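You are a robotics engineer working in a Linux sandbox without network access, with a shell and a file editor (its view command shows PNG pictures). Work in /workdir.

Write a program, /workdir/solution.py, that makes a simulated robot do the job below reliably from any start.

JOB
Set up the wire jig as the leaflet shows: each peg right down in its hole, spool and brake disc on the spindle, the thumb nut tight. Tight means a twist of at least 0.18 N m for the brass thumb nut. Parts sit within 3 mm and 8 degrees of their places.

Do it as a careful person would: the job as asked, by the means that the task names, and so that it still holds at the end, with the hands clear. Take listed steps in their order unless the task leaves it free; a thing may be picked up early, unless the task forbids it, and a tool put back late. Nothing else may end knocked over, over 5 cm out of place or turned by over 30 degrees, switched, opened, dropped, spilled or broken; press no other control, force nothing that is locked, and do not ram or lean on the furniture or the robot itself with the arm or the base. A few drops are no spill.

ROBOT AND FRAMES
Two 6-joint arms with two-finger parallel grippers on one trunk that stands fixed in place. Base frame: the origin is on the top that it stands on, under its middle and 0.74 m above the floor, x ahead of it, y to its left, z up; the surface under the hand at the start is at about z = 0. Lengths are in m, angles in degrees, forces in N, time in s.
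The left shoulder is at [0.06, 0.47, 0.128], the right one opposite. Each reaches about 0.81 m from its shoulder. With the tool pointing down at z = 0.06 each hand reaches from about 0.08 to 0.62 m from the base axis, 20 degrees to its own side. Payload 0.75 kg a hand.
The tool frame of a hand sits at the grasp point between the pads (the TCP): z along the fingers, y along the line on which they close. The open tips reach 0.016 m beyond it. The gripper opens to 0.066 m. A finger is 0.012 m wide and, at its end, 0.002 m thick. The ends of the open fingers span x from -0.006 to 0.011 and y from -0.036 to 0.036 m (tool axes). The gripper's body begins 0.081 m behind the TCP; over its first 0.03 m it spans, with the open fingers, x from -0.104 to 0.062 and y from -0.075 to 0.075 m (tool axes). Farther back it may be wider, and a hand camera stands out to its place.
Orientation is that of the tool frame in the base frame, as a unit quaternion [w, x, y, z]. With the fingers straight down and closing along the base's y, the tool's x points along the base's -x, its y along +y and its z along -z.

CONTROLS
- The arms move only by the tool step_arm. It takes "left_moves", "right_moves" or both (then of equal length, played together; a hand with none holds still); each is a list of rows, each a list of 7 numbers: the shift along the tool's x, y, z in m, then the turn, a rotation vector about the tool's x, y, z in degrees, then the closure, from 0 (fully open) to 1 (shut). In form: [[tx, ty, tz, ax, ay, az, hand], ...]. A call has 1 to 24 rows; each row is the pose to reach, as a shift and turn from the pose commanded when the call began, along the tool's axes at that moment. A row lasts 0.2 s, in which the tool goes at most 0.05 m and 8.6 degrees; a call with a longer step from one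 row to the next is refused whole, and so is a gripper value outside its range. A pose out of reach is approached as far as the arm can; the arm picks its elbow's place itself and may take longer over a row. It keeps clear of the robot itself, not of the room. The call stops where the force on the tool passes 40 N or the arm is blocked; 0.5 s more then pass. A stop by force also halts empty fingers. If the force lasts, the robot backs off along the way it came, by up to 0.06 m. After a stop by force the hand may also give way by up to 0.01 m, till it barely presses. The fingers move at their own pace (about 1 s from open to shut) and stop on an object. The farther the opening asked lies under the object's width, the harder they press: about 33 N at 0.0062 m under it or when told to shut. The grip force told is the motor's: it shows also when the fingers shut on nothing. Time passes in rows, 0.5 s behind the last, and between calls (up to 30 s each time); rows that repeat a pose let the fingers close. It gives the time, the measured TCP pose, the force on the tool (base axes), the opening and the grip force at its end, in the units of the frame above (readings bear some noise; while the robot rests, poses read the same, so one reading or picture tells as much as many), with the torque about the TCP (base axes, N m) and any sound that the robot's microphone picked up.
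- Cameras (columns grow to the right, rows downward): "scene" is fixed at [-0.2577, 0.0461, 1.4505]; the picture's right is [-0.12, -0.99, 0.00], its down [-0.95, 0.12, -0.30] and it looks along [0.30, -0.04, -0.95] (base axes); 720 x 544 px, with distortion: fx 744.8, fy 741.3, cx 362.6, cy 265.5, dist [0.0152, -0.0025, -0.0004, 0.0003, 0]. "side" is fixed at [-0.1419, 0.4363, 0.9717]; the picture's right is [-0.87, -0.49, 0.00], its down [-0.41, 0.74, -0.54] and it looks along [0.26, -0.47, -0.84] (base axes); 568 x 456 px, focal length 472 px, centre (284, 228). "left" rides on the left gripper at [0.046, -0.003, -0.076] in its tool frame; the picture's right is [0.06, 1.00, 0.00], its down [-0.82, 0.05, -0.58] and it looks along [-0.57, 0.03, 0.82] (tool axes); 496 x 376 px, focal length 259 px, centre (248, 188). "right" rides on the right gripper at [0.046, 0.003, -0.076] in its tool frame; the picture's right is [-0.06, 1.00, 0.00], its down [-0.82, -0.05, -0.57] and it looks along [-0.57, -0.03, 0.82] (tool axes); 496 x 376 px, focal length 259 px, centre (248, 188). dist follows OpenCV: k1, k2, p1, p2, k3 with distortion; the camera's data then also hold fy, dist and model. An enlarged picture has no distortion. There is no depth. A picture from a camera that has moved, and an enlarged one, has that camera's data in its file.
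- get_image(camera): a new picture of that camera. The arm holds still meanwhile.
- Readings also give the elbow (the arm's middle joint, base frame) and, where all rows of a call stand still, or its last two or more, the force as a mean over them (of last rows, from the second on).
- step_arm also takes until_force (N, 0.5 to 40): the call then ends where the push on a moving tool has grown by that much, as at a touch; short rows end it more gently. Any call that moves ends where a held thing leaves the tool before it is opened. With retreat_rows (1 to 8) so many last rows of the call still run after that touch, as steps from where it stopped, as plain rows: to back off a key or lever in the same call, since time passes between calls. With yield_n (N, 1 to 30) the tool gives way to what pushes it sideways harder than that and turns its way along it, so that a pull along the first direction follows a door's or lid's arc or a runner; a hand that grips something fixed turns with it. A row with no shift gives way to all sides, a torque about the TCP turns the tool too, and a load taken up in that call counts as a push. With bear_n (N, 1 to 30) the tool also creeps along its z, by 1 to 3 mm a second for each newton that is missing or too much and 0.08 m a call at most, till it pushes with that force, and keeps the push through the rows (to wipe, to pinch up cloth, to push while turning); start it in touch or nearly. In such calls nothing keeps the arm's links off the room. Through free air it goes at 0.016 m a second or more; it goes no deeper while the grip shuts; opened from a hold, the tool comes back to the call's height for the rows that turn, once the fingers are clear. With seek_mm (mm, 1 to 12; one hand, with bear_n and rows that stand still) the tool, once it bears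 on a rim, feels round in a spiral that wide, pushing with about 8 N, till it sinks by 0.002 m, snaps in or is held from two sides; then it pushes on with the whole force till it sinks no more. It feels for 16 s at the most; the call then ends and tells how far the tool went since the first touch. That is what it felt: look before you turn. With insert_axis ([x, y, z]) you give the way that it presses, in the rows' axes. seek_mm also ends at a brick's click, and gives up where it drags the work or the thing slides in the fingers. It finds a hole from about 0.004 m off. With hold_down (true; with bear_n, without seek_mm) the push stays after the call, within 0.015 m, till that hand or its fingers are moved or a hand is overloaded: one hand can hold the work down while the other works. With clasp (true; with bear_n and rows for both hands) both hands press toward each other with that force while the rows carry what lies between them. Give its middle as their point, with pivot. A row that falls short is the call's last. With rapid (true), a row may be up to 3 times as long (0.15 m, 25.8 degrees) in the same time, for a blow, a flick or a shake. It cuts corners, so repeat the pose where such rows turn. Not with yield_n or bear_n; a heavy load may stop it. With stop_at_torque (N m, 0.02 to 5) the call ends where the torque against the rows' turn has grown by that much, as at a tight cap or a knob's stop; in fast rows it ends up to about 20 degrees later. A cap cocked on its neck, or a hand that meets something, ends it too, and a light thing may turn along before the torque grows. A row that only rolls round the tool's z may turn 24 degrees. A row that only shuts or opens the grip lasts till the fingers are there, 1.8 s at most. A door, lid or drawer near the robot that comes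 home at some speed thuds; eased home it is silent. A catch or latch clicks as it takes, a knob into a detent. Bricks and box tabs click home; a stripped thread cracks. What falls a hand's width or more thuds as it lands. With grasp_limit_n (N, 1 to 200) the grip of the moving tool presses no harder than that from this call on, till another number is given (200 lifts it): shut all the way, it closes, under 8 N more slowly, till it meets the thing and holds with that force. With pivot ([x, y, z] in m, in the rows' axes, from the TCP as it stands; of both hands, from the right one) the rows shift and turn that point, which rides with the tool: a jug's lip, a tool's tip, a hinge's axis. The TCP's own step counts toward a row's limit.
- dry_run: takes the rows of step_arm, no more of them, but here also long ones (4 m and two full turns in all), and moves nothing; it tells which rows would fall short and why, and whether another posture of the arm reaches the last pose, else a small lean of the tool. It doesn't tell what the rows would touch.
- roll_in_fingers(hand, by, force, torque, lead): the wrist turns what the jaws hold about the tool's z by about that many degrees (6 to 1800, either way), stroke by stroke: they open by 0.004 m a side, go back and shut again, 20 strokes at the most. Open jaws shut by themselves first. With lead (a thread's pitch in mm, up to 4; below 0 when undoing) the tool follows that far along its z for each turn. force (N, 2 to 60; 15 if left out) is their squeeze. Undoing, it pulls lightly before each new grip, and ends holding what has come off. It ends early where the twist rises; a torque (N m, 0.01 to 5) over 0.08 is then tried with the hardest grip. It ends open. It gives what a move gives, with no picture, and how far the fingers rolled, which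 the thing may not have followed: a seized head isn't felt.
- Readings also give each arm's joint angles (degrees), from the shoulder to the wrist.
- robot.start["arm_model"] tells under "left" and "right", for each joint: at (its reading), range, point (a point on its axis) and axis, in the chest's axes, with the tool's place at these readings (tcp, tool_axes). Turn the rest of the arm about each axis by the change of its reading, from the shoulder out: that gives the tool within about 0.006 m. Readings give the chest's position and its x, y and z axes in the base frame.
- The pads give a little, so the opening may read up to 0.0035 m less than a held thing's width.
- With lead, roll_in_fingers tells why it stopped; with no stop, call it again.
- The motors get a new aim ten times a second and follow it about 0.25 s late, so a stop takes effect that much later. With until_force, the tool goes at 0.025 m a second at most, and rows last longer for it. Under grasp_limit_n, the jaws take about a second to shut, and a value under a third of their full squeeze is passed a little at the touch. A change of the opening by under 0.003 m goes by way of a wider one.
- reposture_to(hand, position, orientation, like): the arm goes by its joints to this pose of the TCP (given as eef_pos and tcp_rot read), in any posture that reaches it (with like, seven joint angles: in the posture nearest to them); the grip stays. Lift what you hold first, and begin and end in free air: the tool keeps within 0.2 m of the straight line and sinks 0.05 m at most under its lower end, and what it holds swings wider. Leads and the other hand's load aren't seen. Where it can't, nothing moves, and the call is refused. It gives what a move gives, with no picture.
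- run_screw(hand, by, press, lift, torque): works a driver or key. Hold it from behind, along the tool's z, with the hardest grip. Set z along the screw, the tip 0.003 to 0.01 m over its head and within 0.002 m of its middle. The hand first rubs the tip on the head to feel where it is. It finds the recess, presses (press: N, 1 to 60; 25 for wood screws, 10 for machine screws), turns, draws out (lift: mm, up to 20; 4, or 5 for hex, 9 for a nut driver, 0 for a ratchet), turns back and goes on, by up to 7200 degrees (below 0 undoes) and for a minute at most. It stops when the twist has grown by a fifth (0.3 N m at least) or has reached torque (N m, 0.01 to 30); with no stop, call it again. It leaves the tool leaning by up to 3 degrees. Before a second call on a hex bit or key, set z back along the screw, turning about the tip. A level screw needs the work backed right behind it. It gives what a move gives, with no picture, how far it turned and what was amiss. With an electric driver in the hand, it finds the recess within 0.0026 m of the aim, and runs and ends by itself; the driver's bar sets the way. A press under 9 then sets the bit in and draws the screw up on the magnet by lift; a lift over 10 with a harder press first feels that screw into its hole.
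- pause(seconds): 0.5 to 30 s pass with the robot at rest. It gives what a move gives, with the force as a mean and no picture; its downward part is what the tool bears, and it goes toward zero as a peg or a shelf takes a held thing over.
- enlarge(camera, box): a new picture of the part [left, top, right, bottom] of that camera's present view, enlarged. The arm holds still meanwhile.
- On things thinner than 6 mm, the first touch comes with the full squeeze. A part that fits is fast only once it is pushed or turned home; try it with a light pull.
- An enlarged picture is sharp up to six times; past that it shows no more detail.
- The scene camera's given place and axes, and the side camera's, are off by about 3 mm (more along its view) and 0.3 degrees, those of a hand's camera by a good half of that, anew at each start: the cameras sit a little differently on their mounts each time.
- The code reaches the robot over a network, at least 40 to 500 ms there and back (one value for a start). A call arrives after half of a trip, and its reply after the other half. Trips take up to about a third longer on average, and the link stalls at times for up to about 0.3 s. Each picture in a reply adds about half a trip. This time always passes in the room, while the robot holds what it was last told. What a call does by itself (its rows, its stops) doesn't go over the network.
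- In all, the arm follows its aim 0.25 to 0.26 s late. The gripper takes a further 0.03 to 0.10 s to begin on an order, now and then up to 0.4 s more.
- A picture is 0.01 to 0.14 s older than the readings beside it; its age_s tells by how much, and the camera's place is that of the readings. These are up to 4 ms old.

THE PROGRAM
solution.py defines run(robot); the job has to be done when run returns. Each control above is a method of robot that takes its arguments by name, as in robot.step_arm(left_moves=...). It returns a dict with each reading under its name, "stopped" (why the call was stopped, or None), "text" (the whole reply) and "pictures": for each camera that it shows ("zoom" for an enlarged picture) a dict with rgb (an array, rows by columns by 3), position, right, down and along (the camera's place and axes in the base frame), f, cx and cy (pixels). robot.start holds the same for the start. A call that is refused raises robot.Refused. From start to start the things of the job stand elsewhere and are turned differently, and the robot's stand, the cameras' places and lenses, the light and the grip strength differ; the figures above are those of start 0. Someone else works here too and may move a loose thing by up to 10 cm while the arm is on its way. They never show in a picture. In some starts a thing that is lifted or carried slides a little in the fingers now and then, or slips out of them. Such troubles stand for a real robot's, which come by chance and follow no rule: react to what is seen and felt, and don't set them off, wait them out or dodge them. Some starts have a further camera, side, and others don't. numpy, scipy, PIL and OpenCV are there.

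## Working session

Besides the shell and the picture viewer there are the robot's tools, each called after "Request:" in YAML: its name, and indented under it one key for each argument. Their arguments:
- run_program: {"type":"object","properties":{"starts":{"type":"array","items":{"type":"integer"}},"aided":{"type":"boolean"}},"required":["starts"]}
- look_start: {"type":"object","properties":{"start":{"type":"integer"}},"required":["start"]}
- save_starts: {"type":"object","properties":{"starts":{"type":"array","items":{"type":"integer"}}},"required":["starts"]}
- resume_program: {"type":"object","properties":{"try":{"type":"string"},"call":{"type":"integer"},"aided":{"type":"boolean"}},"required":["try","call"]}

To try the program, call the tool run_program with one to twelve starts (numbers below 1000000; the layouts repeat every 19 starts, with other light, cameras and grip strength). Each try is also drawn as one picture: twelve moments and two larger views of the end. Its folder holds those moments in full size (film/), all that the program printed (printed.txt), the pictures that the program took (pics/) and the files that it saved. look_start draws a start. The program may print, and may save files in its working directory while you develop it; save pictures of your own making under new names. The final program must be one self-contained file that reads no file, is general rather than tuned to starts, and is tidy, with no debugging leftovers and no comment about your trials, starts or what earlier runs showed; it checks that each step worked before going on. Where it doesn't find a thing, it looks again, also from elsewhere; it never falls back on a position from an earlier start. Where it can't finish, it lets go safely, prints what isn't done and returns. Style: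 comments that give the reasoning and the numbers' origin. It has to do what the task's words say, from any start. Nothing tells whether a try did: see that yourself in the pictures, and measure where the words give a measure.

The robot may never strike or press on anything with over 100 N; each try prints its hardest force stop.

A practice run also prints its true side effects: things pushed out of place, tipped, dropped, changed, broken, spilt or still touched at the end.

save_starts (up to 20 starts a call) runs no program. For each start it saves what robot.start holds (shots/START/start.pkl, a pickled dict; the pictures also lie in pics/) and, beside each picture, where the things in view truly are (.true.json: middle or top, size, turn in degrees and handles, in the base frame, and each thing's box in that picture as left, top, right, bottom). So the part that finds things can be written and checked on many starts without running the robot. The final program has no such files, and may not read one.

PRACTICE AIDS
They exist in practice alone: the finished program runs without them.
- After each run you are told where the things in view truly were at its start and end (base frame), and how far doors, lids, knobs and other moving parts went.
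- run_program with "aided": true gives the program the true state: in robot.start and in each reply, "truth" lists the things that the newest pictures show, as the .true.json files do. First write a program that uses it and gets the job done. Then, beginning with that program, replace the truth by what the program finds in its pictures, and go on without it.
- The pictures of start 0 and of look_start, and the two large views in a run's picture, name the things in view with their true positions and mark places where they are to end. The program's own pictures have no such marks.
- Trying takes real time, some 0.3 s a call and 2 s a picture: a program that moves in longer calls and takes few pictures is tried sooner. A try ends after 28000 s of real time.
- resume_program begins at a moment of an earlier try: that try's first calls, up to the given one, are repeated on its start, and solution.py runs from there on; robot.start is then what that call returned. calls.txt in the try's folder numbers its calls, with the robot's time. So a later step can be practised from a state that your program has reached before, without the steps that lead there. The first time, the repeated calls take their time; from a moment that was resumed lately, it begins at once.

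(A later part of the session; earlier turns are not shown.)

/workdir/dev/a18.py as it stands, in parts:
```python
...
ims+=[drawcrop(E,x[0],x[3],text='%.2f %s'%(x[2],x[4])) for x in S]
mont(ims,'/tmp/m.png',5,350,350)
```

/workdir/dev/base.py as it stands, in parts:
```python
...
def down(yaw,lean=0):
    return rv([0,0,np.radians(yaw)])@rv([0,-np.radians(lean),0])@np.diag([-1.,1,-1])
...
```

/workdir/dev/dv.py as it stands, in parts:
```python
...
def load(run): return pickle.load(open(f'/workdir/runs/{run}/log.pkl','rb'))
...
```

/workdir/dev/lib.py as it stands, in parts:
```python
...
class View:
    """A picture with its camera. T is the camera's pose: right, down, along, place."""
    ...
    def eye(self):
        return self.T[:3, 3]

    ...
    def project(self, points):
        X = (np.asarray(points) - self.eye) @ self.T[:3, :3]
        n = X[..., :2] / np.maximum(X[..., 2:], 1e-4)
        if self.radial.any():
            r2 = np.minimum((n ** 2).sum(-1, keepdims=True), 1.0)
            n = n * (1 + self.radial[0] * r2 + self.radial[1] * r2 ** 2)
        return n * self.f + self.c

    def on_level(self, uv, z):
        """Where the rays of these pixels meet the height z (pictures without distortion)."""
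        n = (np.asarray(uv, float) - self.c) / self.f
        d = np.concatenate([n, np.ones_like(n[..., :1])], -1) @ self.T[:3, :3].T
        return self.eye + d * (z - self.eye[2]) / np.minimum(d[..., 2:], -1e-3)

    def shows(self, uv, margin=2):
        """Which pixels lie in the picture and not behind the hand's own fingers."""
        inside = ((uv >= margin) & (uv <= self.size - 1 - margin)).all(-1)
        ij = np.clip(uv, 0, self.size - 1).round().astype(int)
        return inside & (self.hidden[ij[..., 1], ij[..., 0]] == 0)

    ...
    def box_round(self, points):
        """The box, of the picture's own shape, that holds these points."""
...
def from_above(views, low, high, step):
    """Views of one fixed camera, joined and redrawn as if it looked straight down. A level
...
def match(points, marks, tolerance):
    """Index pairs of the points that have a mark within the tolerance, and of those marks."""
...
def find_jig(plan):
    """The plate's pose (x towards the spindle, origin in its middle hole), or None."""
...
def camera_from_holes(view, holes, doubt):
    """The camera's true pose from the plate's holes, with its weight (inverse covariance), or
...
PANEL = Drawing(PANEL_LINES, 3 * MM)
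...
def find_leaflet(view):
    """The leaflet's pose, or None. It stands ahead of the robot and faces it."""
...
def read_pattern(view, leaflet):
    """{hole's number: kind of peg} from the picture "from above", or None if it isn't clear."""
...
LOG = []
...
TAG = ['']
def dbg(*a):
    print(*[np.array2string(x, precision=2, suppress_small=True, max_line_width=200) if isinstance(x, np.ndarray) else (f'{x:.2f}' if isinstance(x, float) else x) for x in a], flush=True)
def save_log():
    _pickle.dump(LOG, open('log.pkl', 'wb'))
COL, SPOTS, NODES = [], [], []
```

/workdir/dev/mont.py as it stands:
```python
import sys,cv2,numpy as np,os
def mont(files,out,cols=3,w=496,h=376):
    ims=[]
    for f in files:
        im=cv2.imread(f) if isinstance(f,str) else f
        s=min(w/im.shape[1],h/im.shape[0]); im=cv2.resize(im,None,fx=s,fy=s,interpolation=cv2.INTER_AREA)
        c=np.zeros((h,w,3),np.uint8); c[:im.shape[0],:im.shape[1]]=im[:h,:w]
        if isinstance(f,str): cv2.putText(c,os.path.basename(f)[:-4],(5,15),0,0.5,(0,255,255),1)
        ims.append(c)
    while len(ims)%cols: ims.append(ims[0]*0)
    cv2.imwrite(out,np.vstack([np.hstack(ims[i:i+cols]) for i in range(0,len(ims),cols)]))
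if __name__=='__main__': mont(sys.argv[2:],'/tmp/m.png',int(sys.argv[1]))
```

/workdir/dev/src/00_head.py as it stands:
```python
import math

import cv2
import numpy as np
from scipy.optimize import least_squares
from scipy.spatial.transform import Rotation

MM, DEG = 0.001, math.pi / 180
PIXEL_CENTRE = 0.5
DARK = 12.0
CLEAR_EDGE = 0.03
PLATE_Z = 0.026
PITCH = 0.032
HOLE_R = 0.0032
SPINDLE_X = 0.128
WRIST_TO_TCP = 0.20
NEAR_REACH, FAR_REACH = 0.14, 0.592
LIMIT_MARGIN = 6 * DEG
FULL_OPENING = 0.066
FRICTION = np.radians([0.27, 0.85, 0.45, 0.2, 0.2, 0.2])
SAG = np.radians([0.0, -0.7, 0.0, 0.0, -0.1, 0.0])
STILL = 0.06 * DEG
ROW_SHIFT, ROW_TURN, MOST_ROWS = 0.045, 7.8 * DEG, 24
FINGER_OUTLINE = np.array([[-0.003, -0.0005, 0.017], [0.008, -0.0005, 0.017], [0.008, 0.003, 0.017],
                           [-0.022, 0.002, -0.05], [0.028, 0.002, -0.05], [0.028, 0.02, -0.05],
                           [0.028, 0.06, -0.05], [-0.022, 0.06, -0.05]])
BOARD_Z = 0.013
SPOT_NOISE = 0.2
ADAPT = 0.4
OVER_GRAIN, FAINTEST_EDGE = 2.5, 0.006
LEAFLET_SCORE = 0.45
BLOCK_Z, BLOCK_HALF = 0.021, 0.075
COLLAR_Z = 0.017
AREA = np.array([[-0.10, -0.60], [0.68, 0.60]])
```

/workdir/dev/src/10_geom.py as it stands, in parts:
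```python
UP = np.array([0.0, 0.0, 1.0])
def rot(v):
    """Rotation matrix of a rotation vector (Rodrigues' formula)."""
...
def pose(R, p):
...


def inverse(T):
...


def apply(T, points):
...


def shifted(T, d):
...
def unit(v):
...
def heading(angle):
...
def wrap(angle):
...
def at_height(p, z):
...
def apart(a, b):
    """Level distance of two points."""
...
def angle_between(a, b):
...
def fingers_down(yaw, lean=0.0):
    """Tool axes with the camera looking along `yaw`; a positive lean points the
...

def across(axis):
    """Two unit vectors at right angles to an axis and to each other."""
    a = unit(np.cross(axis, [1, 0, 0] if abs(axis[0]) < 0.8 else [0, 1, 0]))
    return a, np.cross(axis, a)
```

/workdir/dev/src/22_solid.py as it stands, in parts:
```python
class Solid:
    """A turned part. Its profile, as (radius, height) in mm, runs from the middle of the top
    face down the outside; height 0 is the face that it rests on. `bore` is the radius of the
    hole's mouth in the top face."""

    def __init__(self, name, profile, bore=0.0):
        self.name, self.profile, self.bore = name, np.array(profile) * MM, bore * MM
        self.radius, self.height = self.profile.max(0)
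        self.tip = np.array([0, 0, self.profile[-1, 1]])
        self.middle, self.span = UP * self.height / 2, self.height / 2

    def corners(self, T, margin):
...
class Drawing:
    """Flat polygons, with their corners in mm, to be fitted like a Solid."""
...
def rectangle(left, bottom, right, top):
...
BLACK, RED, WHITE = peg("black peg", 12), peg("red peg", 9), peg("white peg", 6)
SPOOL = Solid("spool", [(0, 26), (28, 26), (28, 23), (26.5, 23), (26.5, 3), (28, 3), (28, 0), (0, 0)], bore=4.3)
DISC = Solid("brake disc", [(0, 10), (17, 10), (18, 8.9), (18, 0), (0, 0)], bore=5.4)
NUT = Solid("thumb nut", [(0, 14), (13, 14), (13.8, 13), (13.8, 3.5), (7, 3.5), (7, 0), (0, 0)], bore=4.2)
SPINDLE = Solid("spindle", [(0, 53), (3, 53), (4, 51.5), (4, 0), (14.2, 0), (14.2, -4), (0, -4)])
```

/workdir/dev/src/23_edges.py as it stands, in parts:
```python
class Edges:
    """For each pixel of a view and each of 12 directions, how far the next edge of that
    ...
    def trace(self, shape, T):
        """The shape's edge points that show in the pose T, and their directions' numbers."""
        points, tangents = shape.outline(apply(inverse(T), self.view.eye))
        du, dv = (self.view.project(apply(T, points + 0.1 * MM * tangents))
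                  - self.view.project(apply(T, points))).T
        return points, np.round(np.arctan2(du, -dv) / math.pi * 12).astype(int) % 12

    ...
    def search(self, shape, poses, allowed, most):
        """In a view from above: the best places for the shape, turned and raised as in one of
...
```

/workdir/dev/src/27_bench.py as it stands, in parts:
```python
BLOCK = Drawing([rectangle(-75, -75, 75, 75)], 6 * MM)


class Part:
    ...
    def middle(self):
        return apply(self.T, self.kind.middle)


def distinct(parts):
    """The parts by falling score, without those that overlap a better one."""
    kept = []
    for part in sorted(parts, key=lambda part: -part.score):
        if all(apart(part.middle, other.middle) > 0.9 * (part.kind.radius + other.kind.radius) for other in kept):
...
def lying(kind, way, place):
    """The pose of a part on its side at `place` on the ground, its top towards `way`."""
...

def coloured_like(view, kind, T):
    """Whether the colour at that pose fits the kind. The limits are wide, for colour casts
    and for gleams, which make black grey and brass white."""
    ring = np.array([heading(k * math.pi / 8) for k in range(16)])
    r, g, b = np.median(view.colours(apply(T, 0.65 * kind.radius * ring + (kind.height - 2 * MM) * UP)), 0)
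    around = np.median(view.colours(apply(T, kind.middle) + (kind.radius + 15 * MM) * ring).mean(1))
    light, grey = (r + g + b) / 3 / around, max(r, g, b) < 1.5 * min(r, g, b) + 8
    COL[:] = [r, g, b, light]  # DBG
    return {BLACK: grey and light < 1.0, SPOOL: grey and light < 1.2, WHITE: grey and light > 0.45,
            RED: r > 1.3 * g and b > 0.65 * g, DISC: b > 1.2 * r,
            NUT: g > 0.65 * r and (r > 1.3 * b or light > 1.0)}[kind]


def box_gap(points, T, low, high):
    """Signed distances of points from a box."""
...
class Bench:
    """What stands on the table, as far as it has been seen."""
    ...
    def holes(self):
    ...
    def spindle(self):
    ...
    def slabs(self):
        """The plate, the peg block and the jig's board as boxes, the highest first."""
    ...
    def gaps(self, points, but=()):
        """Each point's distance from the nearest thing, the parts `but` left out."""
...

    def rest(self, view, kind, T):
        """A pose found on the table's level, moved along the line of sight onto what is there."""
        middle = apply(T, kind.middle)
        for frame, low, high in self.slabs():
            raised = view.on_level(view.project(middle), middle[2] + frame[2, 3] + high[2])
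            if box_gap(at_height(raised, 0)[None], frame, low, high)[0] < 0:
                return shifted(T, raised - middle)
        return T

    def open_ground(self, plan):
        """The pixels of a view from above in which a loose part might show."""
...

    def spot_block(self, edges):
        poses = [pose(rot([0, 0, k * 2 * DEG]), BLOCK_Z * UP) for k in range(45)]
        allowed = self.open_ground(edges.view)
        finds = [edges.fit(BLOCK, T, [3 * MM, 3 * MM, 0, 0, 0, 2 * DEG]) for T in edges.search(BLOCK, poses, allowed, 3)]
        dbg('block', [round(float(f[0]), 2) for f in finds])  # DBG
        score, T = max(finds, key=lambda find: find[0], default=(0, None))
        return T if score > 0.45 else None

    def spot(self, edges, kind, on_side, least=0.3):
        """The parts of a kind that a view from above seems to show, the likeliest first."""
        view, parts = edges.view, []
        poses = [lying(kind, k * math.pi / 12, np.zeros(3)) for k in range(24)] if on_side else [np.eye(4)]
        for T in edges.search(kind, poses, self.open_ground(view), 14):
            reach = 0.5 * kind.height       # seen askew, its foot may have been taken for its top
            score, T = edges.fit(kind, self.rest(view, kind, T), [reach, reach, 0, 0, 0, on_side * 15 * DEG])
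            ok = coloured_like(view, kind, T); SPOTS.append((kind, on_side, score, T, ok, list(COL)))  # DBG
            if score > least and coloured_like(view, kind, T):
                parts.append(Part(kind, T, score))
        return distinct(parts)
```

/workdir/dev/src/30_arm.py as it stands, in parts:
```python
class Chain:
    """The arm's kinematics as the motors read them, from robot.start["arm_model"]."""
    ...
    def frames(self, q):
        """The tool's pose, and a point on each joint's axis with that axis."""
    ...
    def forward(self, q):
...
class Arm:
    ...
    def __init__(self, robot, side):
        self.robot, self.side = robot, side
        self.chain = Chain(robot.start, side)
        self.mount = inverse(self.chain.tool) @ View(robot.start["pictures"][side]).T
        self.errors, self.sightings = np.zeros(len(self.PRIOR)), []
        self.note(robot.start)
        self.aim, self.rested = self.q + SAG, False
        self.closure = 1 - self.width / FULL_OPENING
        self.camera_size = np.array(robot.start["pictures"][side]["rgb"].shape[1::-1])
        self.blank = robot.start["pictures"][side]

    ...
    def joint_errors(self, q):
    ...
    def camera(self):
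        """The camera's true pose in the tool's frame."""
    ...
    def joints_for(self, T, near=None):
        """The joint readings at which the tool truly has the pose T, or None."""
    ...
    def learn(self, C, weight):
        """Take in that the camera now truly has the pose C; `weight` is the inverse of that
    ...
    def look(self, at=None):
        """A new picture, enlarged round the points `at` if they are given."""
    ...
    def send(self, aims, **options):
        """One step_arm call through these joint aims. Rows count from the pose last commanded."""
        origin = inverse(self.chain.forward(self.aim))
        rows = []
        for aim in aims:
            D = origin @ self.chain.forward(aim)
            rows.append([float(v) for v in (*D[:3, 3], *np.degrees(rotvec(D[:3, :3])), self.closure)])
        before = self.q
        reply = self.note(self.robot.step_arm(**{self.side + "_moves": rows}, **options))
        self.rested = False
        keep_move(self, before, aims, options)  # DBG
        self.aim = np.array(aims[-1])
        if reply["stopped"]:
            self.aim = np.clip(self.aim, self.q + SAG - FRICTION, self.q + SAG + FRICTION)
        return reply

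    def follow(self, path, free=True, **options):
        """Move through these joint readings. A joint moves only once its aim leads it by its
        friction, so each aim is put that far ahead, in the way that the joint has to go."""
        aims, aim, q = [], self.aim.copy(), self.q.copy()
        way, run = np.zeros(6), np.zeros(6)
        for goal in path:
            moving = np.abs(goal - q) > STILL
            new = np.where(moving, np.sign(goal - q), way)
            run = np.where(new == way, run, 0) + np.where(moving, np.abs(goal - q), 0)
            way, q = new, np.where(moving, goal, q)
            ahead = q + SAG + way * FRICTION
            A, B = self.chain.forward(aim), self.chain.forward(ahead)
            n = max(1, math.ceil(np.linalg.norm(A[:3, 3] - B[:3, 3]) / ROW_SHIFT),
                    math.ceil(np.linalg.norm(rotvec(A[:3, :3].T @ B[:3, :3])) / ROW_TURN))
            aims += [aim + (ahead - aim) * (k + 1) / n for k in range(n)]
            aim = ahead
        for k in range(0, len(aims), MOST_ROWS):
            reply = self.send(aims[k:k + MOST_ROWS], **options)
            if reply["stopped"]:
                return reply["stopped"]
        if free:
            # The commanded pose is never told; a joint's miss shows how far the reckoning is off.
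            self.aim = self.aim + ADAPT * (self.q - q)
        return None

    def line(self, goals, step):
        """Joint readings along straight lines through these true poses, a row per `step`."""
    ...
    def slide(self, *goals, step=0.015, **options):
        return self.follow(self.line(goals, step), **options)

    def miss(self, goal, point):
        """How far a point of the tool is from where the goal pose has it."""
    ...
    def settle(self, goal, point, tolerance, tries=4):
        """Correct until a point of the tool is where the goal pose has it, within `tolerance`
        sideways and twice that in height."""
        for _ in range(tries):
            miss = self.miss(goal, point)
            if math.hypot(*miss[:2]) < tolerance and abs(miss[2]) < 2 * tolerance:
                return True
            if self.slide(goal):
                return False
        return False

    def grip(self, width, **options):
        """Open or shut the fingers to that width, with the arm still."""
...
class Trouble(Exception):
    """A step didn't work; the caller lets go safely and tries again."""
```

```bash
cd /workdir/dev; python3 - <<'E'
import re
def sub(f,a,b,n=1):
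    s=open(f).read(); assert a in s,(f,a); open(f,'w').write(s.replace(a,b,n))
sub('src/22_solid.py','''    def __init__(self, name, profile, bore=0.0):
        self.name, self.profile, self.bore = name, np.array(profile) * MM, bore * MM''','''    def __init__(self, name, profile, bore=0.0, grip=9):
        self.name, self.profile, self.bore, self.grip = name, np.array(profile) * MM, bore * MM, grip * MM''')
sub('src/22_solid.py','''hole's mouth in the top face."""''','''hole's mouth in the top face, `grip` the height at which the pads take it."""''')
sub('src/22_solid.py','bore=4.3)','bore=4.3, grip=15)\nOTHER_SPOOL = Solid("spare spool", [(0, 26), (30, 26), (30, 23), (28, 23), (28, 3), (30, 3), (30, 0), (0, 0)], bore=4.3)')
sub('src/22_solid.py','bore=5.4)','bore=5.4, grip=7.5)')
sub('src/22_solid.py','bore=4.2)','bore=4.2, grip=10)')
sub('src/23_edges.py','''        du, dv = (self.view.project(apply(T, points + 0.1 * MM * tangents))
                  - self.view.project(apply(T, points))).T
        return points, np.round(np.arctan2(du, -dv) / math.pi * 12).astype(int) % 12''','''        uv = self.view.project(apply(T, points))
        du, dv = (self.view.project(apply(T, points + 0.1 * MM * tangents)) - uv).T
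        # A rim seen edge-on crowds its points; one to each 1.5 mm of the picture is kept.
        _, kept = np.unique((uv / (15 * np.hypot(du, dv).max())).round(), axis=0, return_index=True)
        return points[kept], np.round(np.arctan2(du, -dv)[kept] / math.pi * 12).astype(int) % 12''')
sub('src/30_arm.py','''            if reply["stopped"]:
                return reply["stopped"]
''','''            if reply["stopped"]:
                raise Trouble(f"the {self.side} arm was stopped: {reply['stopped']}")
''')
sub('src/30_arm.py','''            self.aim = self.aim + ADAPT * (self.q - q)
        return None
''','''            self.aim = self.aim + ADAPT * (self.q - q)
''')
sub('src/30_arm.py','return self.follow(self.line(goals, step), **options)','self.follow(self.line(goals, step), **options)')
sub('src/30_arm.py','''                return True
            if self.slide(goal):
                return False
        return False''','''                break
            self.slide(goal)''')
sub('src/30_arm.py','''        self.camera_size = np.array(robot.start["pictures"][side]["rgb"].shape[1::-1])\n''','')
sub('src/10_geom.py','''def across(axis):
    """Two unit vectors at right angles to an axis and to each other."""
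    a = unit(np.cross(axis, [1, 0, 0] if abs(axis[0]) < 0.8 else [0, 1, 0]))
    return a, np.cross(axis, a)
''','''def spin(angle):
    return pose(rot([0, 0, angle]), np.zeros(3))


def upright(place):
    return pose(np.eye(3), place)


def box_points(low, high, spacing):
    ticks = [np.linspace(a, b, math.ceil((b - a) / spacing) + 1) for a, b in zip(low, high)]
    return np.stack(np.meshgrid(*ticks), -1).reshape(-1, 3)
''')
s=open('src/27_bench.py').read()
i=s.index('    def spot_block(')
s=s[:i]+'''    def spot_block(self, edges):
        """The peg block's pose, or None. Pegs in its 3 x 3 holes speak for a find."""
        poses = [pose(rot([0, 0, k * 2 * DEG]), BLOCK_Z * UP) for k in range(45)]
        pegs = np.array([part.middle for part in self.loose if part.kind in PEGS])
        best, top = None, 0.56
        for T in edges.search(BLOCK, poses, self.open_ground(edges.view), 4):
            score, T = edges.fit(BLOCK, T, [3 * MM, 3 * MM, 0, 0, 0, 2 * DEG])
            score += 0.05 * len(match(apply(T, BLOCK_HOLES), pegs, 4 * MM)[0])
            dbg('block', score, T[:3, 3] * 1e3)  # DBG
            if score > top:
                best, top = T, score
        return best

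    def spot(self, edges, kind, poses):
        """The parts of a kind that a view from above seems to show in one of these poses."""
        view, parts = edges.view, []
        for T in edges.search(kind, poses, self.open_ground(view), 14):
            reach = 0.5 * kind.height       # seen askew, its foot may have been taken for its top
            score, T = edges.fit(kind, self.rest(view, kind, T), [reach, reach, 0, 0, 0, (len(poses) > 1) * 15 * DEG])
            ok = coloured_like(view, kind, T); SPOTS.append((kind, len(poses), score, T, ok, list(COL)))  # DBG
            if score > WORTH_A_LOOK and coloured_like(view, kind, T):
                parts.append(Part(kind, T, score))
        return parts

    def take_in(self, plan, wanted):
        """Bring the loose things up to date from a view from above. `wanted` lists the kinds
        still to be fitted, one entry a part; where too few stand, fallen ones are sought."""
        edges = Edges(plan, blur=1.0)
        unseen = [part for part in self.loose if not plan.shows(plan.project(part.middle), 30)]
        kinds = sorted(set(wanted), key=wanted.index)
        found = [part for kind in kinds + [OTHER_SPOOL] * (SPOOL in kinds) for part in self.spot(edges, kind, [np.eye(4)])]
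        self.loose = distinct(unseen + found)
        block = self.spot_block(edges)
        self.block = self.block if block is None else block
        for kind in kinds:
            if sum(part.kind is kind and part.score > SURE for part in self.loose) < wanted.count(kind):
                found = self.spot(edges, kind, [lying(kind, k * math.pi / 12, np.zeros(3)) for k in range(24)])
                self.loose = distinct(self.loose + found + self.spot(edges, kind, [on_head(kind, np.zeros(3))]))
        dbg('loose', *[f'{p.kind.name[:3]}{p.score:.2f}({p.middle[0]*1e3:.0f},{p.middle[1]*1e3:.0f},{p.T[2,2]:.0f})' for p in self.loose])  # DBG

    def identify(self, view, part, reach):
        """The part as a close view shows it within `reach` of where it was thought to be, or
        None. Unless it is found as it was, its other ways of resting are tried."""
        kind, edges = part.kind, Edges(view)

        def seen(T, turn):
            score, T = edges.fit(kind, T, [reach, reach, 0, 0, 0, turn * DEG])
            return Part(kind, T, score * coloured_like(view, kind, T))

        finds = [seen(part.T, 20 * part.on_side)]
        ground = at_height(part.middle, self.level(part.middle))
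        if kind in PEGS and not part.on_side:       # only its pin tells which way up it stands
            finds.append(seen(on_head(kind, ground), 0))
        if max(find.score for find in finds) < SURE:
            finds += [seen(lying(kind, k * math.pi / 4, ground), 25) for k in range(8)]
            finds.append(seen(upright(ground + UP * (BLOCK_Z if kind in PEGS and ground[2] == 0 else 0)), 0))
        best = max(finds, key=lambda find: find.score)
        dbg('identify', kind.name, np.array([f.score for f in finds]), (best.middle - part.middle) * 1e3)  # DBG
        return best if best.score > LIKELY else None
'''
s=s.replace('''    def rest(self, view, kind, T):
        """A pose found on the table's level, moved along the line of sight onto what is there."""
        middle = apply(T, kind.middle)
        for frame, low, high in self.slabs():
            raised = view.on_level(view.project(middle), middle[2] + frame[2, 3] + high[2])
            if box_gap(at_height(raised, 0)[None], frame, low, high)[0] < 0:
                return shifted(T, raised - middle)
        return T
''','''    def level(self, place):
        """The height of the ground there."""
        for frame, low, high in self.slabs():
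            if box_gap(at_height(place, 0)[None], frame, low, high)[0] < 0:
                return frame[2, 3] + high[2]
        return 0.0

    def rest(self, view, kind, T):
        """A pose found on the table's level, moved along the line of sight onto what is there.
        A peg stands in a hole only, so one that isn't on the plate is in the block."""
        middle = apply(T, kind.middle)
        pixel = view.project(middle)
        level = self.level(view.on_level(pixel, middle[2] + BLOCK_Z))
        if kind in PEGS and T[2, 2] > 0.5:
            level = max(level, BLOCK_Z)
        return shifted(T, view.on_level(pixel, middle[2] + level) - middle)
''')
s=s.replace('''        return apply(self.T, self.kind.middle)

''','''        return apply(self.T, self.kind.middle)

    @property
    def on_side(self):
        return abs(self.T[2, 2]) < 0.5

''',1)
s=s.replace('''def coloured_like(''','''def on_head(kind, place):
    return pose(rot([math.pi, 0, 0]), np.asarray(place) + kind.height * UP)


def coloured_like(''',1)
s=s.replace('SPOOL: grey and light < 1.2,','SPOOL: grey and light < 1.2, OTHER_SPOOL: grey and light < 1.2,\n           ')
s=s.replace('''BLOCK = Drawing([rectangle(-75, -75, 75, 75)], 6 * MM)''','''BLOCK = Drawing([rectangle(-75, -75, 75, 75)], 6 * MM)
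BLOCK_HOLES = box_points([-0.05, -0.05, 0], [0.05, 0.05, 0], 0.05)''')
open('src/27_bench.py','w').write(s)
open('src/22_solid.py','a').write('PEGS = (BLACK, RED, WHITE)\n')
open('src/00_head.py','a').write('''WORTH_A_LOOK, LIKELY, SURE = 0.36, 0.45, 0.55
PAD = np.array([0.0025, 0.0, 0.012])
HOVER = 0.05
''')
E
cat > src/40_hand.py <<'E'
# The gripper's body in the tool's frame, in mm: the fingers' rail, the box opposite the
# camera, and the camera. Together they make up the extent that the robot's data give.
BODY = np.vstack([box_points([-30, -75, -111], [30, 75, -81], 16),
                  box_points([-112, -25, -143], [-64, 25, -95], 16),
                  box_points([36, -12, -100], [62, 12, -72], 14)]) * MM
LEANS = [sign * lean * DEG for lean in (0, 8, 16, 24, 32, 40, 45, 50, 90, 130, 140) for sign in (1, -1)][1:]
DETOURS = [(0, 0), (0.03, 0), (0.03, 0.04), (0.07, 0.03), (0.07, 0.1), (0.14, 0.08), (0.1, 0.2), (0.14, -0.08)]


def hand_points(width):
    """Points on the gripper. A finger's end is 8 x 2 mm; it grows by about 0.3 mm a mm."""
    finger = np.vstack([box_points([-1.5 - 0.27 * s, 0, 16 - s], [6.5 + 0.27 * s, 2 + 0.3 * s, 16 - s], 8)
                        for s in (0, 5, 11, 18, 27, 38, 50, 64, 80)]) * MM + [0, width / 2, 0]
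    return np.vstack([finger, finger * [1, -1, 1], BODY])


def hold_of(kind, lean):
    """A part's pose in the tool's frame when the fingers lean that much from its axis. The nut
    is held on the axis of the wrist, which is to turn it."""
    R, pad = fingers_down(0, lean), PAD * [kind is not NUT, 1, 1]
    return inverse(pose(R, kind.grip * UP - R @ pad))


def opening_for(kind, spare):
    return min(FULL_OPENING, 2 * (kind.radius + spare))


class Hand(Arm):
    """An arm that knows the bench: it finds its way round things, and picks and fits parts."""

    def __init__(self, robot, side, bench):
        super().__init__(robot, side)
        self.bench, self.held = bench, None     # the held Part's pose is in the tool's frame

    # ---- finding ways

    def bearing(self, point):
        d = point - self.chain.shoulder
        return math.atan2(d[1], d[0])

    def room(self, q, width, but=()):
        """The least clearance of hand, load and forearm, beyond an allowance for errors that
        grows from 1 mm at the fingertips to 7 mm at the body."""
        T, joints, _ = self.chain.frames(q + self.joint_errors(q))
        points = hand_points(width)
        if self.held is not None and not but:
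            points = np.vstack([points, self.held.kind.corners(self.held.T, 0)])
        links = np.vstack([np.linspace(joints[2], joints[4], 7), np.linspace(joints[4], joints[5], 3)])
        need = np.r_[0.6 * MM + 0.06 * np.linalg.norm(points - PAD, axis=1), [0.045] * len(links)]
        return (self.bench.gaps(np.vstack([apply(T, points), links]) + self.errors[12:15], but) - need).min()

    def travel(self, goal):
        """Swing to a pose in free air, by the first detour (up, and in towards the shoulder)
        that leaves 15 mm of room, or as much as its ends have."""
        ends, width = (self.q, self.joints_for(goal)), max(self.width, (1 - self.closure) * FULL_OPENING)
        if ends[1] is None:
            raise Trouble("the arm doesn't reach there")
        enough = min(0.015, *(self.room(q, width) - 2 * MM for q in ends))
        best, most = None, min(0, enough - 3 * MM)
        for rise, inward in DETOURS:
            stops = [self.joints_for(shifted(T, rise * UP - inward * heading(self.bearing(T[:3, 3]))), q)
                     for T, q in zip((self.T, goal), ends)]
            if stops[0] is None or stops[1] is None:
                continue
            stops, path = [ends[0], *stops, ends[1]] if rise else ends, []
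            for a, b in zip(stops, stops[1:]):
                A, B = self.chain.forward(a), self.chain.forward(b)
                n = math.ceil(max(np.linalg.norm(A[:3, 3] - B[:3, 3]) / 0.03, np.abs(b - a).max() / (6 * DEG)) + 0.5)
                path += list(np.linspace(a, b, n + 1)[1:])
            room = min(self.room(q, width) for q in path)
            if room > most:
                best, most = path, room
            if room > enough:
                break
        if best is None:
            raise Trouble("there is no free way")
        self.follow(best)

    def park(self):
        """Draw back to beside the table's middle, out of the scene camera's way."""
        goal = pose(fingers_down(0), at_height(self.chain.shoulder + [0.18, 0, 0], 0.24))
        if np.abs(self.T - goal).max() > 0.03:
            self.travel(goal)

    def face(self, point, distance, turn=0.0, lean=0.0, room=0.015):
        """Bring the camera to look at a point, turned and leaning about as asked; False if it can't."""
        for less, more in [(1, 0), (1, 12), (0.5, 0), (0.5, 15), (1, -15), (0, 15), (0, 30), (0, -25)]:
            for aside in (0, 40, -40, 90, -90):
                R = fingers_down(self.bearing(point) + less * turn + aside * DEG, lean + more * DEG)
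                goal = pose(R, point - R @ (distance * self.camera[:3, 2] + self.camera[:3, 3]))
                q = self.joints_for(goal)
                if q is not None and self.room(q, FULL_OPENING) > room:
                    self.travel(goal)
                    return True
        return False

    def best_turn(self, part, hold, width, rise, bound):
        """(cost, pose) for the best turn, about its own axis, of a part that the hand has in
        `hold`; the pose is None if none costs under `bound`. Upright fingers, a straight
        wrist, room round the hand and an arm that isn't stretched out are cheap."""
        options, best = [], None
        for k in range(24):
            T = part.T @ spin(k * 15 * DEG)
            tool = T @ inverse(hold)
            tilt = angle_between(tool[:3, 2], -UP)
            if tilt < 52 * DEG and abs(tool[2, 1]) < 0.1:
                twist = wrap(math.atan2(tool[1, 1], tool[0, 1]) - math.pi / 2 - self.bearing(tool[:3, 3]))
                options.append((tilt / (40 * DEG) + abs(twist) / math.pi, T, tool))
        for cost, T, tool in sorted(options, key=lambda option: option[0]):
            q = self.joints_for(tool) if cost < bound else None
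            if q is None or self.joints_for(shifted(tool, rise * UP)) is None:
                continue
            room = self.room(q, width, but=[part])
            stretch = np.linalg.norm(tool[:3, 3] - WRIST_TO_TCP * tool[:3, 2] - self.chain.shoulder)
            cost += max(0, 1 - room / (3 * MM)) + max(0, stretch - 0.565) / 0.04
            if room > 0 and cost < bound:
                bound, best = cost, T
        return bound, best

    def plan(self, part, target):
        """(hold, part's pose, target's pose), both turned to suit the hand, for taking a part
        to a target pose without changing the grip; None if there is no such way."""
        kind, best, bound = part.kind, None, 9.0
        # Fingers that take a lying part askew need 2 mm more to clear the ground.
        start, end = (Part(kind, shifted(T, 2 * MM * (abs(T[2, 2]) < 0.5) * UP)) for T in (part.T, target))
        listed = self.bench.loose
        self.bench.loose = [other for other in listed if other is not part]
        for lean in [0] if kind is NUT and target[2, 3] > PLATE_Z else LEANS:
            hold = hold_of(kind, lean)
            first, taken = self.best_turn(start, hold, opening_for(kind, 8 * MM), HOVER, bound)
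            if taken is not None:
                second, put = self.best_turn(end, hold, opening_for(kind, 5 * MM), HOVER, bound - first)
                if put is not None:
                    best, bound = (hold, taken, put), first + second
        self.bench.loose = listed
        dbg('plan', self.side, kind.name, bound, None if best is None else math.atan2(-best[0][0, 2], -best[0][2, 2]) / DEG)  # DBG
        return best

    # ---- seeing

    def sight(self, doubt=3 * MM):
        """Look, and learn the arm's errors from the plate's holes. Gives the view, or None."""
        view = self.look()
        found = camera_from_holes(view, self.bench.holes, doubt)
        if found is None:
            dbg('sight none')  # DBG
            return None
        before = view.T  # DBG
        self.learn(*found[:2])
        view.T = self.T @ self.camera
        tip = inverse(self.camera) @ [0, 0, .03, 1]; dbg('sight', found[2], ((found[0] - before) @ tip)[:3] * 1e3, ((found[0] - view.T) @ tip)[:3] * 1e3)  # DBG
        return view

    def calibrate(self):
        """See the plate from five sides; the first look may be 25 mm off."""
        middle, doubt, seen = self.bench.jig[:3, 3], 0.025, 0
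        for distance, turn, lean in [(0.26, 0, -15), (0.2, 50, 0), (0.2, -50, 15), (0.22, 0, 20), (0.18, 0, -20),
                                     (0.24, 25, 0), (0.24, -25, 0)]:
            if seen < 5 and self.face(middle, distance, turn * DEG, lean * DEG, room=0.01 + doubt):
                if self.sight(doubt) is not None:
                    doubt, seen = 6 * MM, seen + 1
        if seen < 3:
            raise Trouble(f"the {self.side} hand's camera doesn't find the plate")

    def find_hold(self):
        """See how the part sits in the fingers; it can slide along them and turn between them."""
        kind = self.held.kind
        view = self.look(at=kind.corners(self.T @ self.held.T, 6 * MM))
        view.hidden[:] = 0
        score, T = Edges(view).fit(kind, self.T @ self.held.T, [8 * MM, MM, 6 * MM, 0, 20 * DEG, 0], self.T[:3, :3])
        new = inverse(self.T) @ T; dbg('hold', score, (apply(new, kind.tip) - apply(self.held.T, kind.tip)) * 1e3, math.atan2(-new[0, 2], -new[2, 2]) / DEG, self.width * 1e3)  # DBG
        if score > WORTH_A_LOOK:
            self.held.T = inverse(self.T) @ T

    # ---- handling

    def check_grip(self):
        """The pads give, so the opening reads up to 3.5 mm under the part's width."""
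        if not -5 * MM < self.width - 2 * self.held.kind.radius < 1.5 * MM:
            raise Trouble(f"the {self.held.kind.name} isn't properly in the fingers")

    def pick(self, part, hold, taken):
        """Take a part, planned at the pose `taken`, and lift it clear."""
        kind, grasp = part.kind, taken @ inverse(hold)
        self.closure = 1 - opening_for(kind, 8 * MM) / FULL_OPENING
        self.travel(shifted(grasp, HOVER * UP))
        seen = self.bench.identify(self.look(), part, 4 * MM)
        if seen is None or abs(seen.T[2, 2] - part.T[2, 2]) > 0.5:
            raise Trouble(f"the {kind.name} is no longer where it was")
        grasp = seen.T @ inverse(part.T) @ grasp
        above = shifted(grasp, (kind.height - kind.grip + 0.01) * UP)
        self.slide(above)
        self.settle(above, PAD, 1.5 * MM)
        self.slide(grasp, step=6 * MM)
        self.settle(grasp, PAD, MM)
        dbg('at grasp', self.miss(grasp, PAD) * 1e3)  # DBG
        if np.linalg.norm(self.miss(grasp, PAD)) > 4 * MM:
            raise Trouble(f"the fingers don't get round the {kind.name}")
        self.grip(0)
        self.held = Part(kind, hold)
        self.check_grip()
        self.bench.loose.remove(part)
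        here = self.T
        self.slide(shifted(here, 0.015 * UP), step=4 * MM, free=False)      # slowly, till a pin is out
        self.slide(shifted(here, HOVER * UP))
        self.check_grip()

    def tool_for(self, T, rise=0.0):
        """The tool's pose that puts the held part at the pose T, or that much above it."""
        return shifted(T, rise * UP) @ inverse(self.held.T)

    def offset(self, T):
        """How far the held part's lower end is from where the pose T has it."""
        return -self.miss(self.tool_for(T), apply(self.held.T, self.held.kind.tip))

    def thread(self, seat, depth):
        """Get the held part `depth` above its seat into the mouth of its hole, or over the
        spindle's end. Each move lands about 0.6 mm off by chance and the fit takes 0.8 mm, so
        the part is dabbed down till it sinks; each miss makes the hole less likely there."""
        mouth, bias = shifted(seat, depth * UP), np.zeros(3)
        spots = box_points([-5, -5, 0], [5, 5, 0], 0.25) * MM
        r = np.linalg.norm(spots, axis=1)
        belief = np.exp(-0.5 * (r / (0.6 * MM)) ** 2) + 0.03 * np.exp(-0.5 * (r / (2 * MM)) ** 2)
        for dab in range(MOST_DABS):
            if dab % 8 == 0:
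                self.slide(self.tool_for(mouth, 0.012))
                self.check_grip()
                self.sight()
                self.find_hold()
            aim = spots[cv2.GaussianBlur(belief.reshape(41, 41), (0, 0), 2.5).argmax()]
            self.slide(shifted(self.tool_for(mouth, 6 * MM), aim - bias), step=5 * MM)
            self.slide(shifted(self.tool_for(mouth, -6 * MM), aim - bias), step=3 * MM, free=False)
            landed = self.offset(mouth)
            dbg('dab', dab, aim[:2] * 1e3, landed * 1e3, self.reply[self.side + '_contact_force'])  # DBG
            if landed[2] < -3.5 * MM and self.push_home(shifted(seat, at_height(landed, 0))):
                return
            landed[2] = 0
            bias += 0.25 * (landed - aim)
            belief *= 1 - 0.8 / (1 + np.exp((np.linalg.norm(spots - landed, axis=1) - 0.7 * MM) / (0.2 * MM)))
        raise Trouble(f"the {self.held.kind.name} doesn't go in")

    def push_home(self, seat):
        """Lower a part that has entered till it rests; True if it is then seen to be down."""
        for press in (3, 6, 9):
            self.slide(self.tool_for(seat, -press * MM), step=4 * MM, free=False)
            dbg('push', self.offset(seat) * 1e3, self.reply[self.side + '_contact_force'])  # DBG
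            if self.offset(seat)[2] < 1.5 * MM:
                break
        self.find_hold()
        return self.offset(seat)[2] < 2.5 * MM

    def release(self):
        """Take the strain off, open, and rise straight up."""
        self.aim = self.q + SAG
        self.grip(opening_for(self.held.kind, 5 * MM))
        self.held, here = None, self.T
        self.slide(shifted(here, 0.02 * UP), step=5 * MM, free=False)
        self.slide(shifted(here, HOVER * UP))
E
echo "MOST_DABS = 48" >> src/00_head.py
cat > src/50_job.py <<'E'
class Job:
    def __init__(self, robot):
        self.robot = robot
        self.bench = Bench([Chain(robot.start, side).shoulder for side in ("left", "right")])
        self.hands = [Hand(robot, side, self.bench) for side in ("left", "right")]
        self.scene = View(robot.start["pictures"]["scene"])
        self.steps = []     # (kind, seat) still to be done, in the leaflet's order

    def enlarge(self, box):
        picture = self.robot.enlarge(camera="scene", box=box)["pictures"]["zoom"]
        LOG.append(dict(kind='scene', pic=picture, tag=TAG[0]))  # DBG
        return View(picture)

    def overview(self):
        """The table from above at 0.7 mm a pixel, joined from the scene camera's ninths."""
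        for hand in self.hands:
            hand.park()
        table, views = self.scene.project(box_points([*AREA[0], 0], [*AREA[1], 0], 0.04)), []
        for corner in box_points([0, 0, 0], [0.64, 0.64, 0], 0.33)[:, :2]:
            low, high = corner * self.scene.size, (corner + 0.36) * self.scene.size
            if ((table > low) & (table < high)).all(1).sum() > 8:
                views.append(self.enlarge([float(v) for v in (*low, *high)]))
        return from_above(views, *AREA, 0.7 * MM)

    def prepare(self):
        bench = self.bench
        TAG[0] = 'prepare'  # DBG
        bench.leaflet = find_leaflet(self.scene)
        plan = self.overview()
        bench.jig = find_jig(plan)
        panel = apply(bench.leaflet, PANEL.points)
        pattern = read_pattern(self.enlarge(self.scene.box_round(np.vstack([panel + 0.015, panel - 0.015]))), bench.leaflet)
        dbg('pattern', {k: v.name for k, v in pattern.items()})  # DBG
        self.steps = [(kind, upright(bench.holes[hole])) for kind in PEGS for hole in pattern if pattern[hole] is kind]
        height = COLLAR_Z
        for kind in (SPOOL, DISC, NUT):
            self.steps.append((kind, upright(at_height(bench.spindle[:3, 3], height))))
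            height += kind.height
        bench.take_in(plan, [kind for kind, _ in self.steps])

    def use(self, hand):
        for other in self.hands:
            if other is not hand:
                other.park()
        if not hand.sightings:
            TAG[0] = 'calibrate'  # DBG
            hand.calibrate()
        return hand

    def locate(self, kind):
        """A loose part of the kind, seen from close by, and the hand that saw it."""
        bench = self.bench
        for part in [part for part in bench.loose if part.kind is kind]:
            hand = self.use(min(self.hands, key=lambda hand: apart(hand.chain.shoulder, part.middle)))
            TAG[0] = 'locate'  # DBG
            hand.closure = 0.0
            seen = bench.identify(hand.look(), part, 0.012) if hand.face(part.middle, 0.18) else None
            bench.loose.remove(part)
            if seen is not None:
                bench.loose.append(seen)
                return hand, seen
        raise Trouble(f"no {kind.name} is to be found")

    def fetch(self, kind, seat):
        hand, part = self.locate(kind)
        hold, taken, put = hand.plan(part, seat)
        TAG[0] = 'pick'  # DBG
        hand.pick(part, hold, taken)
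        return hand, put

    def fit(self, kind, seat):
        hand, put = self.fetch(kind, seat)
        depth = -kind.tip[2] if kind in PEGS else COLLAR_Z + SPINDLE.height - seat[2, 3]
        TAG[0] = 'thread'  # DBG
        hand.travel(hand.tool_for(put, depth + 0.025))
        hand.thread(put, depth)
        hand.release()
        TAG[0] = 'verify'  # DBG
        view = hand.sight() or hand.look()
        score, T = Edges(view).fit(kind, shifted(seat, 3 * MM * UP), [MM, MM, 5 * MM, 0, 0, 0])
        dbg('seated', kind.name, score, (T[:3, 3] - seat[:3, 3]) * 1e3, hand.reply['time'])  # DBG
        self.bench.fitted.append(Part(kind, seat))
E
cat > e8.py <<'E'
def run(robot):
  try:
    J=Job(robot); J.prepare()
    for k in (0,9,10): J.fit(*J.steps[k])
    kind,seat=J.steps[-1]; hand,put=J.fetch(kind,seat); TAG[0]='nut'
    hand.travel(hand.tool_for(put,.017+.025)); hand.slide(hand.tool_for(put,.017+.012)); hand.sight(); hand.find_hold()
    J.robot=None; r=hand.robot
    for h in J.hands: h.robot=None
    import sys; _pickle.dump(dict(errors=hand.errors,aim=hand.aim,held=hand.held.T,put=put,jig=J.bench.jig,leaflet=J.bench.leaflet,sightings=hand.sightings,start=robot.start),open('state.pkl','wb'))
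  finally: save_log()
E
./build.sh e8.py; cat > a19.py <<'E'
from dv import *
import time
for s in (1,2,3,12):
    L=load(f'005_start{s}'); vs=[View(e['pic']) for e in L if e.get('tag')=='tile']; e=[e for e in L if e.get('tag')=='scene'][0]; sc=View(e['pic'])
    t=time.time(); P=from_above(vs,*AREA,.0007)
    B=Bench([[.06,.47,.128],[.06,-.47,.128]]); B.jig=find_jig(P); B.leaflet=find_leaflet(sc)
    B.take_in(P,[BLACK]*2+[RED]*3+[WHITE]*4+[SPOOL,DISC,NUT]); print(s,time.time()-t)
E
python3 a19.py
```

```text
leaflet 0.72 [0.31, 0.41, 0.54, 0.64]
block 1.07 [142.7  252.57  21.  ]
block 0.54 [206.42   8.28  21.  ]
block 0.50 [195.3 -97.8  21. ]
block 0.37 [223.02 492.2   21.  ]
loose bla0.81(207,225,1) thu0.80(319,-262,1) bla0.77(124,300,1) spo0.76(54,-315,1) whi0.75(77,281,1) red0.75(96,235,1) red0.75(171,319,1) red0.75(161,206,1) whi0.75(189,272,1) whi0.74(142,253,1) bra0.69(247,-221,1) whi0.68(114,187,1) spa0.53(554,-455,1)
1 18.866645097732544
leaflet 0.81 [0.31, 0.32, 0.68, 0.8]
block 1.37 [236.67 216.68  21.  ]
block 0.51 [336.44 -10.33  21.  ]
block 0.49 [ 299.11 -109.23   21.  ]
block 0.36 [   2.41 -291.29   21.  ]
loose bla0.82(306,204,1) red0.77(196,189,1) red0.77(265,175,1) red0.77(250,286,1) bla0.77(209,258,1) spo0.76(133,-302,1) whi0.72(278,245,1) whi0.70(237,217,1) thu0.70(289,-361,1) whi0.67(224,147,1) whi0.64(167,230,1) bra0.62(307,-254,1)
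2 18.889475345611572
leaflet 0.84 [0.36, 0.38, 0.39, 0.73]
block 1.10 [344.75 256.23  21.  ]
block 0.52 [294.58  -3.33  21.  ]
block 0.50 [ 297.84 -107.07   21.  ]
block 0.38 [371.98 -27.87  21.  ]
loose bla0.81(335,306,1) spo0.78(204,-318,1) bla0.77(405,218,1) thu0.75(214,-434,1) red0.73(356,208,1) red0.70(296,246,1) whi0.69(286,295,1) whi0.67(345,256,1) whi0.65(395,266,1) bra0.64(376,-323,1) red0.63(384,316,1) whi0.58(329,134,0) whi0.41(187,78,1) whi0.39(63,-566,0)
3 18.915813446044922
leaflet 0.78 [0.32, 0.32, 0.6, 0.62]
block 1.11 [334.71 175.74  21.  ]
block 0.52 [249.69  -3.4   21.  ]
block 0.51 [ 213.45 -108.31   21.  ]
block 0.37 [ 251.78 -178.16   21.  ]
loose bla0.83(340,226,1) bla0.81(379,120,1) spo0.79(180,-317,1) thu0.75(291,-254,1) red0.74(329,126,1) whi0.73(290,232,1) red0.73(285,182,1) red0.72(390,221,1) whi0.72(335,176,1) whi0.71(384,170,1) whi0.71(278,132,1) bra0.68(277,-320,1) spa0.44(539,-552,1) spa0.44(570,-472,1)
12 17.1233389377594
```

Request:
run_program:
  starts: [0]

```text
start 0: the program ran to its end; ended at 214 s after 154 calls; force stops 0; side effects: jig nut is still touched; picture: runs/010_start0/film.png
truly, at the start (base frame, m): large black peg middle [0.145, 0.293, 0.025], turned -115.0 degrees; large black peg middle [0.149, 0.181, 0.025], turned -115.0 degrees; medium red peg middle [0.078, 0.268, 0.025], turned -115.0 degrees; medium red peg middle [0.19, 0.272, 0.025], turned -115.0 degrees; medium red peg middle [0.103, 0.202, 0.025], turned -115.0 degrees; small white peg middle [0.099, 0.314, 0.025], turned -115.0 degrees; small white peg middle [0.169, 0.227, 0.025], turned -115.0 degrees; small white peg middle [0.058, 0.223, 0.025], turned -115.0 degrees; small white peg middle [0.124, 0.248, 0.025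], turned -115.0 degrees; jig wire spool middle [0.017, -0.218, 0.013], turned -88.0 degrees; brake disc middle [0.195, -0.263, 0.005], turned 74.0 degrees; brass thumb nut middle [0.122, -0.251, 0.007], turned 94.0 degrees; brass wire spool middle [0.48, -0.545, 0.013], turned -90.0 degrees; copper wire spool middle [0.51, -0.465, 0.013], turned -90.0 degrees; peg block middle [0.124, 0.248, 0.011], turned -115.0 degrees; leaflet middle [0.463, -0.013, 0.133], turned -89.0 degrees
truly, at the end (base frame, m): large black peg middle [0.207, 0.017, 0.03], turned -129.0 degrees; large black peg middle [0.149, 0.181, 0.025], turned -115.0 degrees; medium red peg middle [0.079, 0.268, 0.025], turned -115.0 degrees; medium red peg middle [0.191, 0.272, 0.025], turned -115.0 degrees; medium red peg middle [0.104, 0.202, 0.025], turned -115.0 degrees; small white peg middle [0.1, 0.314, 0.025], turned -115.0 degrees; small white peg middle [0.17, 0.226, 0.025], turned -115.0 degrees; small white peg middle [0.058, 0.223, 0.025], turned -115.0 degrees; small white peg middle [0.125, 0.247, 0.025], turned -115.0 degrees; jig wire spool middle [0.175, -0.143, 0.031], turned -119.0 degrees; brake disc middle [0.175, -0.143, 0.049], turned 91.0 degrees; brass thumb nut middle [0.176, -0.142, 0.088], turned 94.0 degrees; leaflet middle [0.463, -0.013, 0.133], turned -89.0 degrees; peg block middle [0.125, 0.247, 0.011], turned -115.0 degrees
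 197.56 -111.48   21.  ]
block 0.49 [198.44   5.24  21.  ]
block 0.44 [513.26 475.66  21.  ]
loose bla0.82(154,290,1) thu0.81(127,-256,1) bla0.79(157,178,1) spo0.78(21,-222,1) red0.77(112,198,1) red0.77(199,268,1) red0.76(87,265,1) whi0.74(65,219,1) whi0.73(178,223,1) whi0.73(132,244,1) whi0.70(108,311,1) bra0.69(200,-269,1) spa0.50(514,-473,1) spa0.49(483,-553,1)
sight 24 [17.36 -0.29  1.96] [-0.   -0.05  0.04]
sight 22 [-0.86  3.27 -0.16] [-0.01  0.02  0.07]
sight 17 [0.11 0.24 0.19] [-0.02  0.01  0.01]
sight 10 [-0.4  -0.05  0.15] [-0.24 -0.04 -0.14]
sight 22 [-0.59  0.09  0.1 ] [-0.29  0.01  0.02]
identify black peg [0.57 0.44] [-1.42 -1.48  0.  ]
plan left black peg 0.04 -0.00
identify black peg [0.79 0.54] [0.32 0.35 0.  ]
at grasp [ 0.22 -0.57  1.86]
sight 10 [-0.03 -0.08 -0.11] [ 0.   -0.03 -0.08]
hold 0.72 [-1.96  0.33 -1.91] -0.58 22.60
dab 0 [0. 0.] [ 0.21 -0.35 -7.63] [-0.1, 0.1, 3.9]
push [ 0.08 -0.04  0.25] [1.1, -3.9, 2.1]
hold 0.61 [ 0.27  0.04 -0.42] -0.48 22.60
sight 13 [ 0.02 -0.26  0.06] [ 0.03 -0.19  0.04]
seated black peg 0.66 [ 0.34 -0.31 -0.27] 88.30
sight 24 [ 9.09 -9.72  3.69] [ 0.02 -0.    0.  ]
sight 20 [ 1.36  0.16 -0.55] [ 0.05  0.02 -0.08]
sight 14 [-1.08  0.03  0.75] [-0.09 -0.01  0.08]
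sight 13 [-0.14  0.14 -0.49] [-0.07 -0.04 -0.19]
sight 19 [0.89 0.47 0.64] [0.39 0.06 0.17]
identify spool [0.71] [ 1.38 -0.45  0.  ]
plan right spool 0.07 -0.00
identify spool [0.78] [-0.42  0.36  0.  ]
at grasp [-0.31  0.29  0.67]
sight 12 [-0.11 -0.37  0.11] [-0.05 -0.27  0.24]
hold 0.75 [-0.66  0.16 -0.02] -0.44 53.60
dab 0 [0. 0.] [-0.16 -0.4  -6.39] [-0.7, 1.8, 1.5]
push [ 0.2  -0.01  0.49] [0.9, -0.8, 11.3]
hold 0.60 [-0.08 -0.11 -0.51] -1.81 53.60
sight 17 [-0.39  0.07  0.05] [-0.23  0.08  0.01]
seated spool 0.67 [ 0.23 -0.54  1.15] 154.90
identify brake disc [0.61] [0.17 0.65 0.  ]
plan right brake disc 1.21 -0.00
identify brake disc [0.6] [0.04 0.47 0.  ]
at grasp [ 0.14 -0.79  0.95]
sight 12 [-0.33 -0.11  0.25] [-0.25 -0.09  0.25]
hold 0.76 [ 0.48 -0.02  1.4 ] -1.17 34.00
dab 0 [0. 0.] [ 0.01 -0.66 -7.74] [-0.5, 0.4, 3.0]
push [0.24 0.43 1.18] [-0.9, 0.0, 16.1]
hold 0.62 [ 0.07 -0.06 -0.5 ] -1.85 34.00
sight 12 [-0.01  0.13  0.18] [-0.01  0.11  0.16]
seated brake disc 0.62 [ 0.07 -0.68  3.08] 188.60
identify thumb nut [0.75] [1.09 1.35 0.  ]
plan right thumb nut 0.04 -0.00
identify thumb nut [0.69] [-0.44 -1.13  0.  ]
at grasp [0.03 0.6  2.36]
sight 7 [-0.22  0.11 -0.75] [-0.21  0.13 -0.7 ]
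hold 0.49 [ 0.04  0.13 -3.74] 0.05 26.30
```

```bash
cd /workdir/dev; cat > show.py <<'E'
from dv import *
L=[e for e in load(sys.argv[1]) if e['kind'] in('pic','scene')]
sel=[L[int(k)] for k in sys.argv[3:]]
ims=[]
for k,e in zip(sys.argv[3:],sel):
    im=(255*(np.asarray(e['pic']['rgb'])[...,::-1]/255.)**.7).astype(np.uint8).copy(); cv2.putText(im,f"{k} {e['tag']} {e.get('time','')}",(4,16),0,.5,(0,255,255),1); ims.append(im)
mont(ims,'/tmp/m.png',int(sys.argv[2]))
E
python3 show.py 010_start0 3 -1 -2 -3 -5 -6 -12; head -8 ../runs/010_start0/printed.txt; tail -3 ../runs/010_start0/calls.txt
```

```text
leaflet 0.75 [0.26, 0.38, 0.4, 0.7]
panel 0.90
pattern {2: 'red peg', 6: 'white peg', 8: 'white peg', 10: 'red peg', 12: 'white peg', 14: 'red peg', 16: 'black peg', 18: 'black peg', 22: 'white peg'}
block 1.36 [132.12 243.94  21.  ]
block 0.50 [ 197.56 -111.48   21.  ]
block 0.49 [198.44   5.24  21.  ]
block 0.44 [513.26 475.66  21.  ]
loose bla0.82(154,290,1) thu0.81(127,-256,1) bla0.79(157,178,1) spo0.78(21,-222,1) red0.77(112,198,1) red0.77(199,268,1) red0.76(87,265,1) whi0.74(65,219,1) whi0.73(178,223,1) whi0.73(132,244,1) whi0.70(108,311,1) bra0.69(200,-269,1) spa0.50(514,-473,1) spa0.49(483,-553,1)
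152 212.9 s pause
153 213.1 s get_image
154 213.4 s enlarge
```

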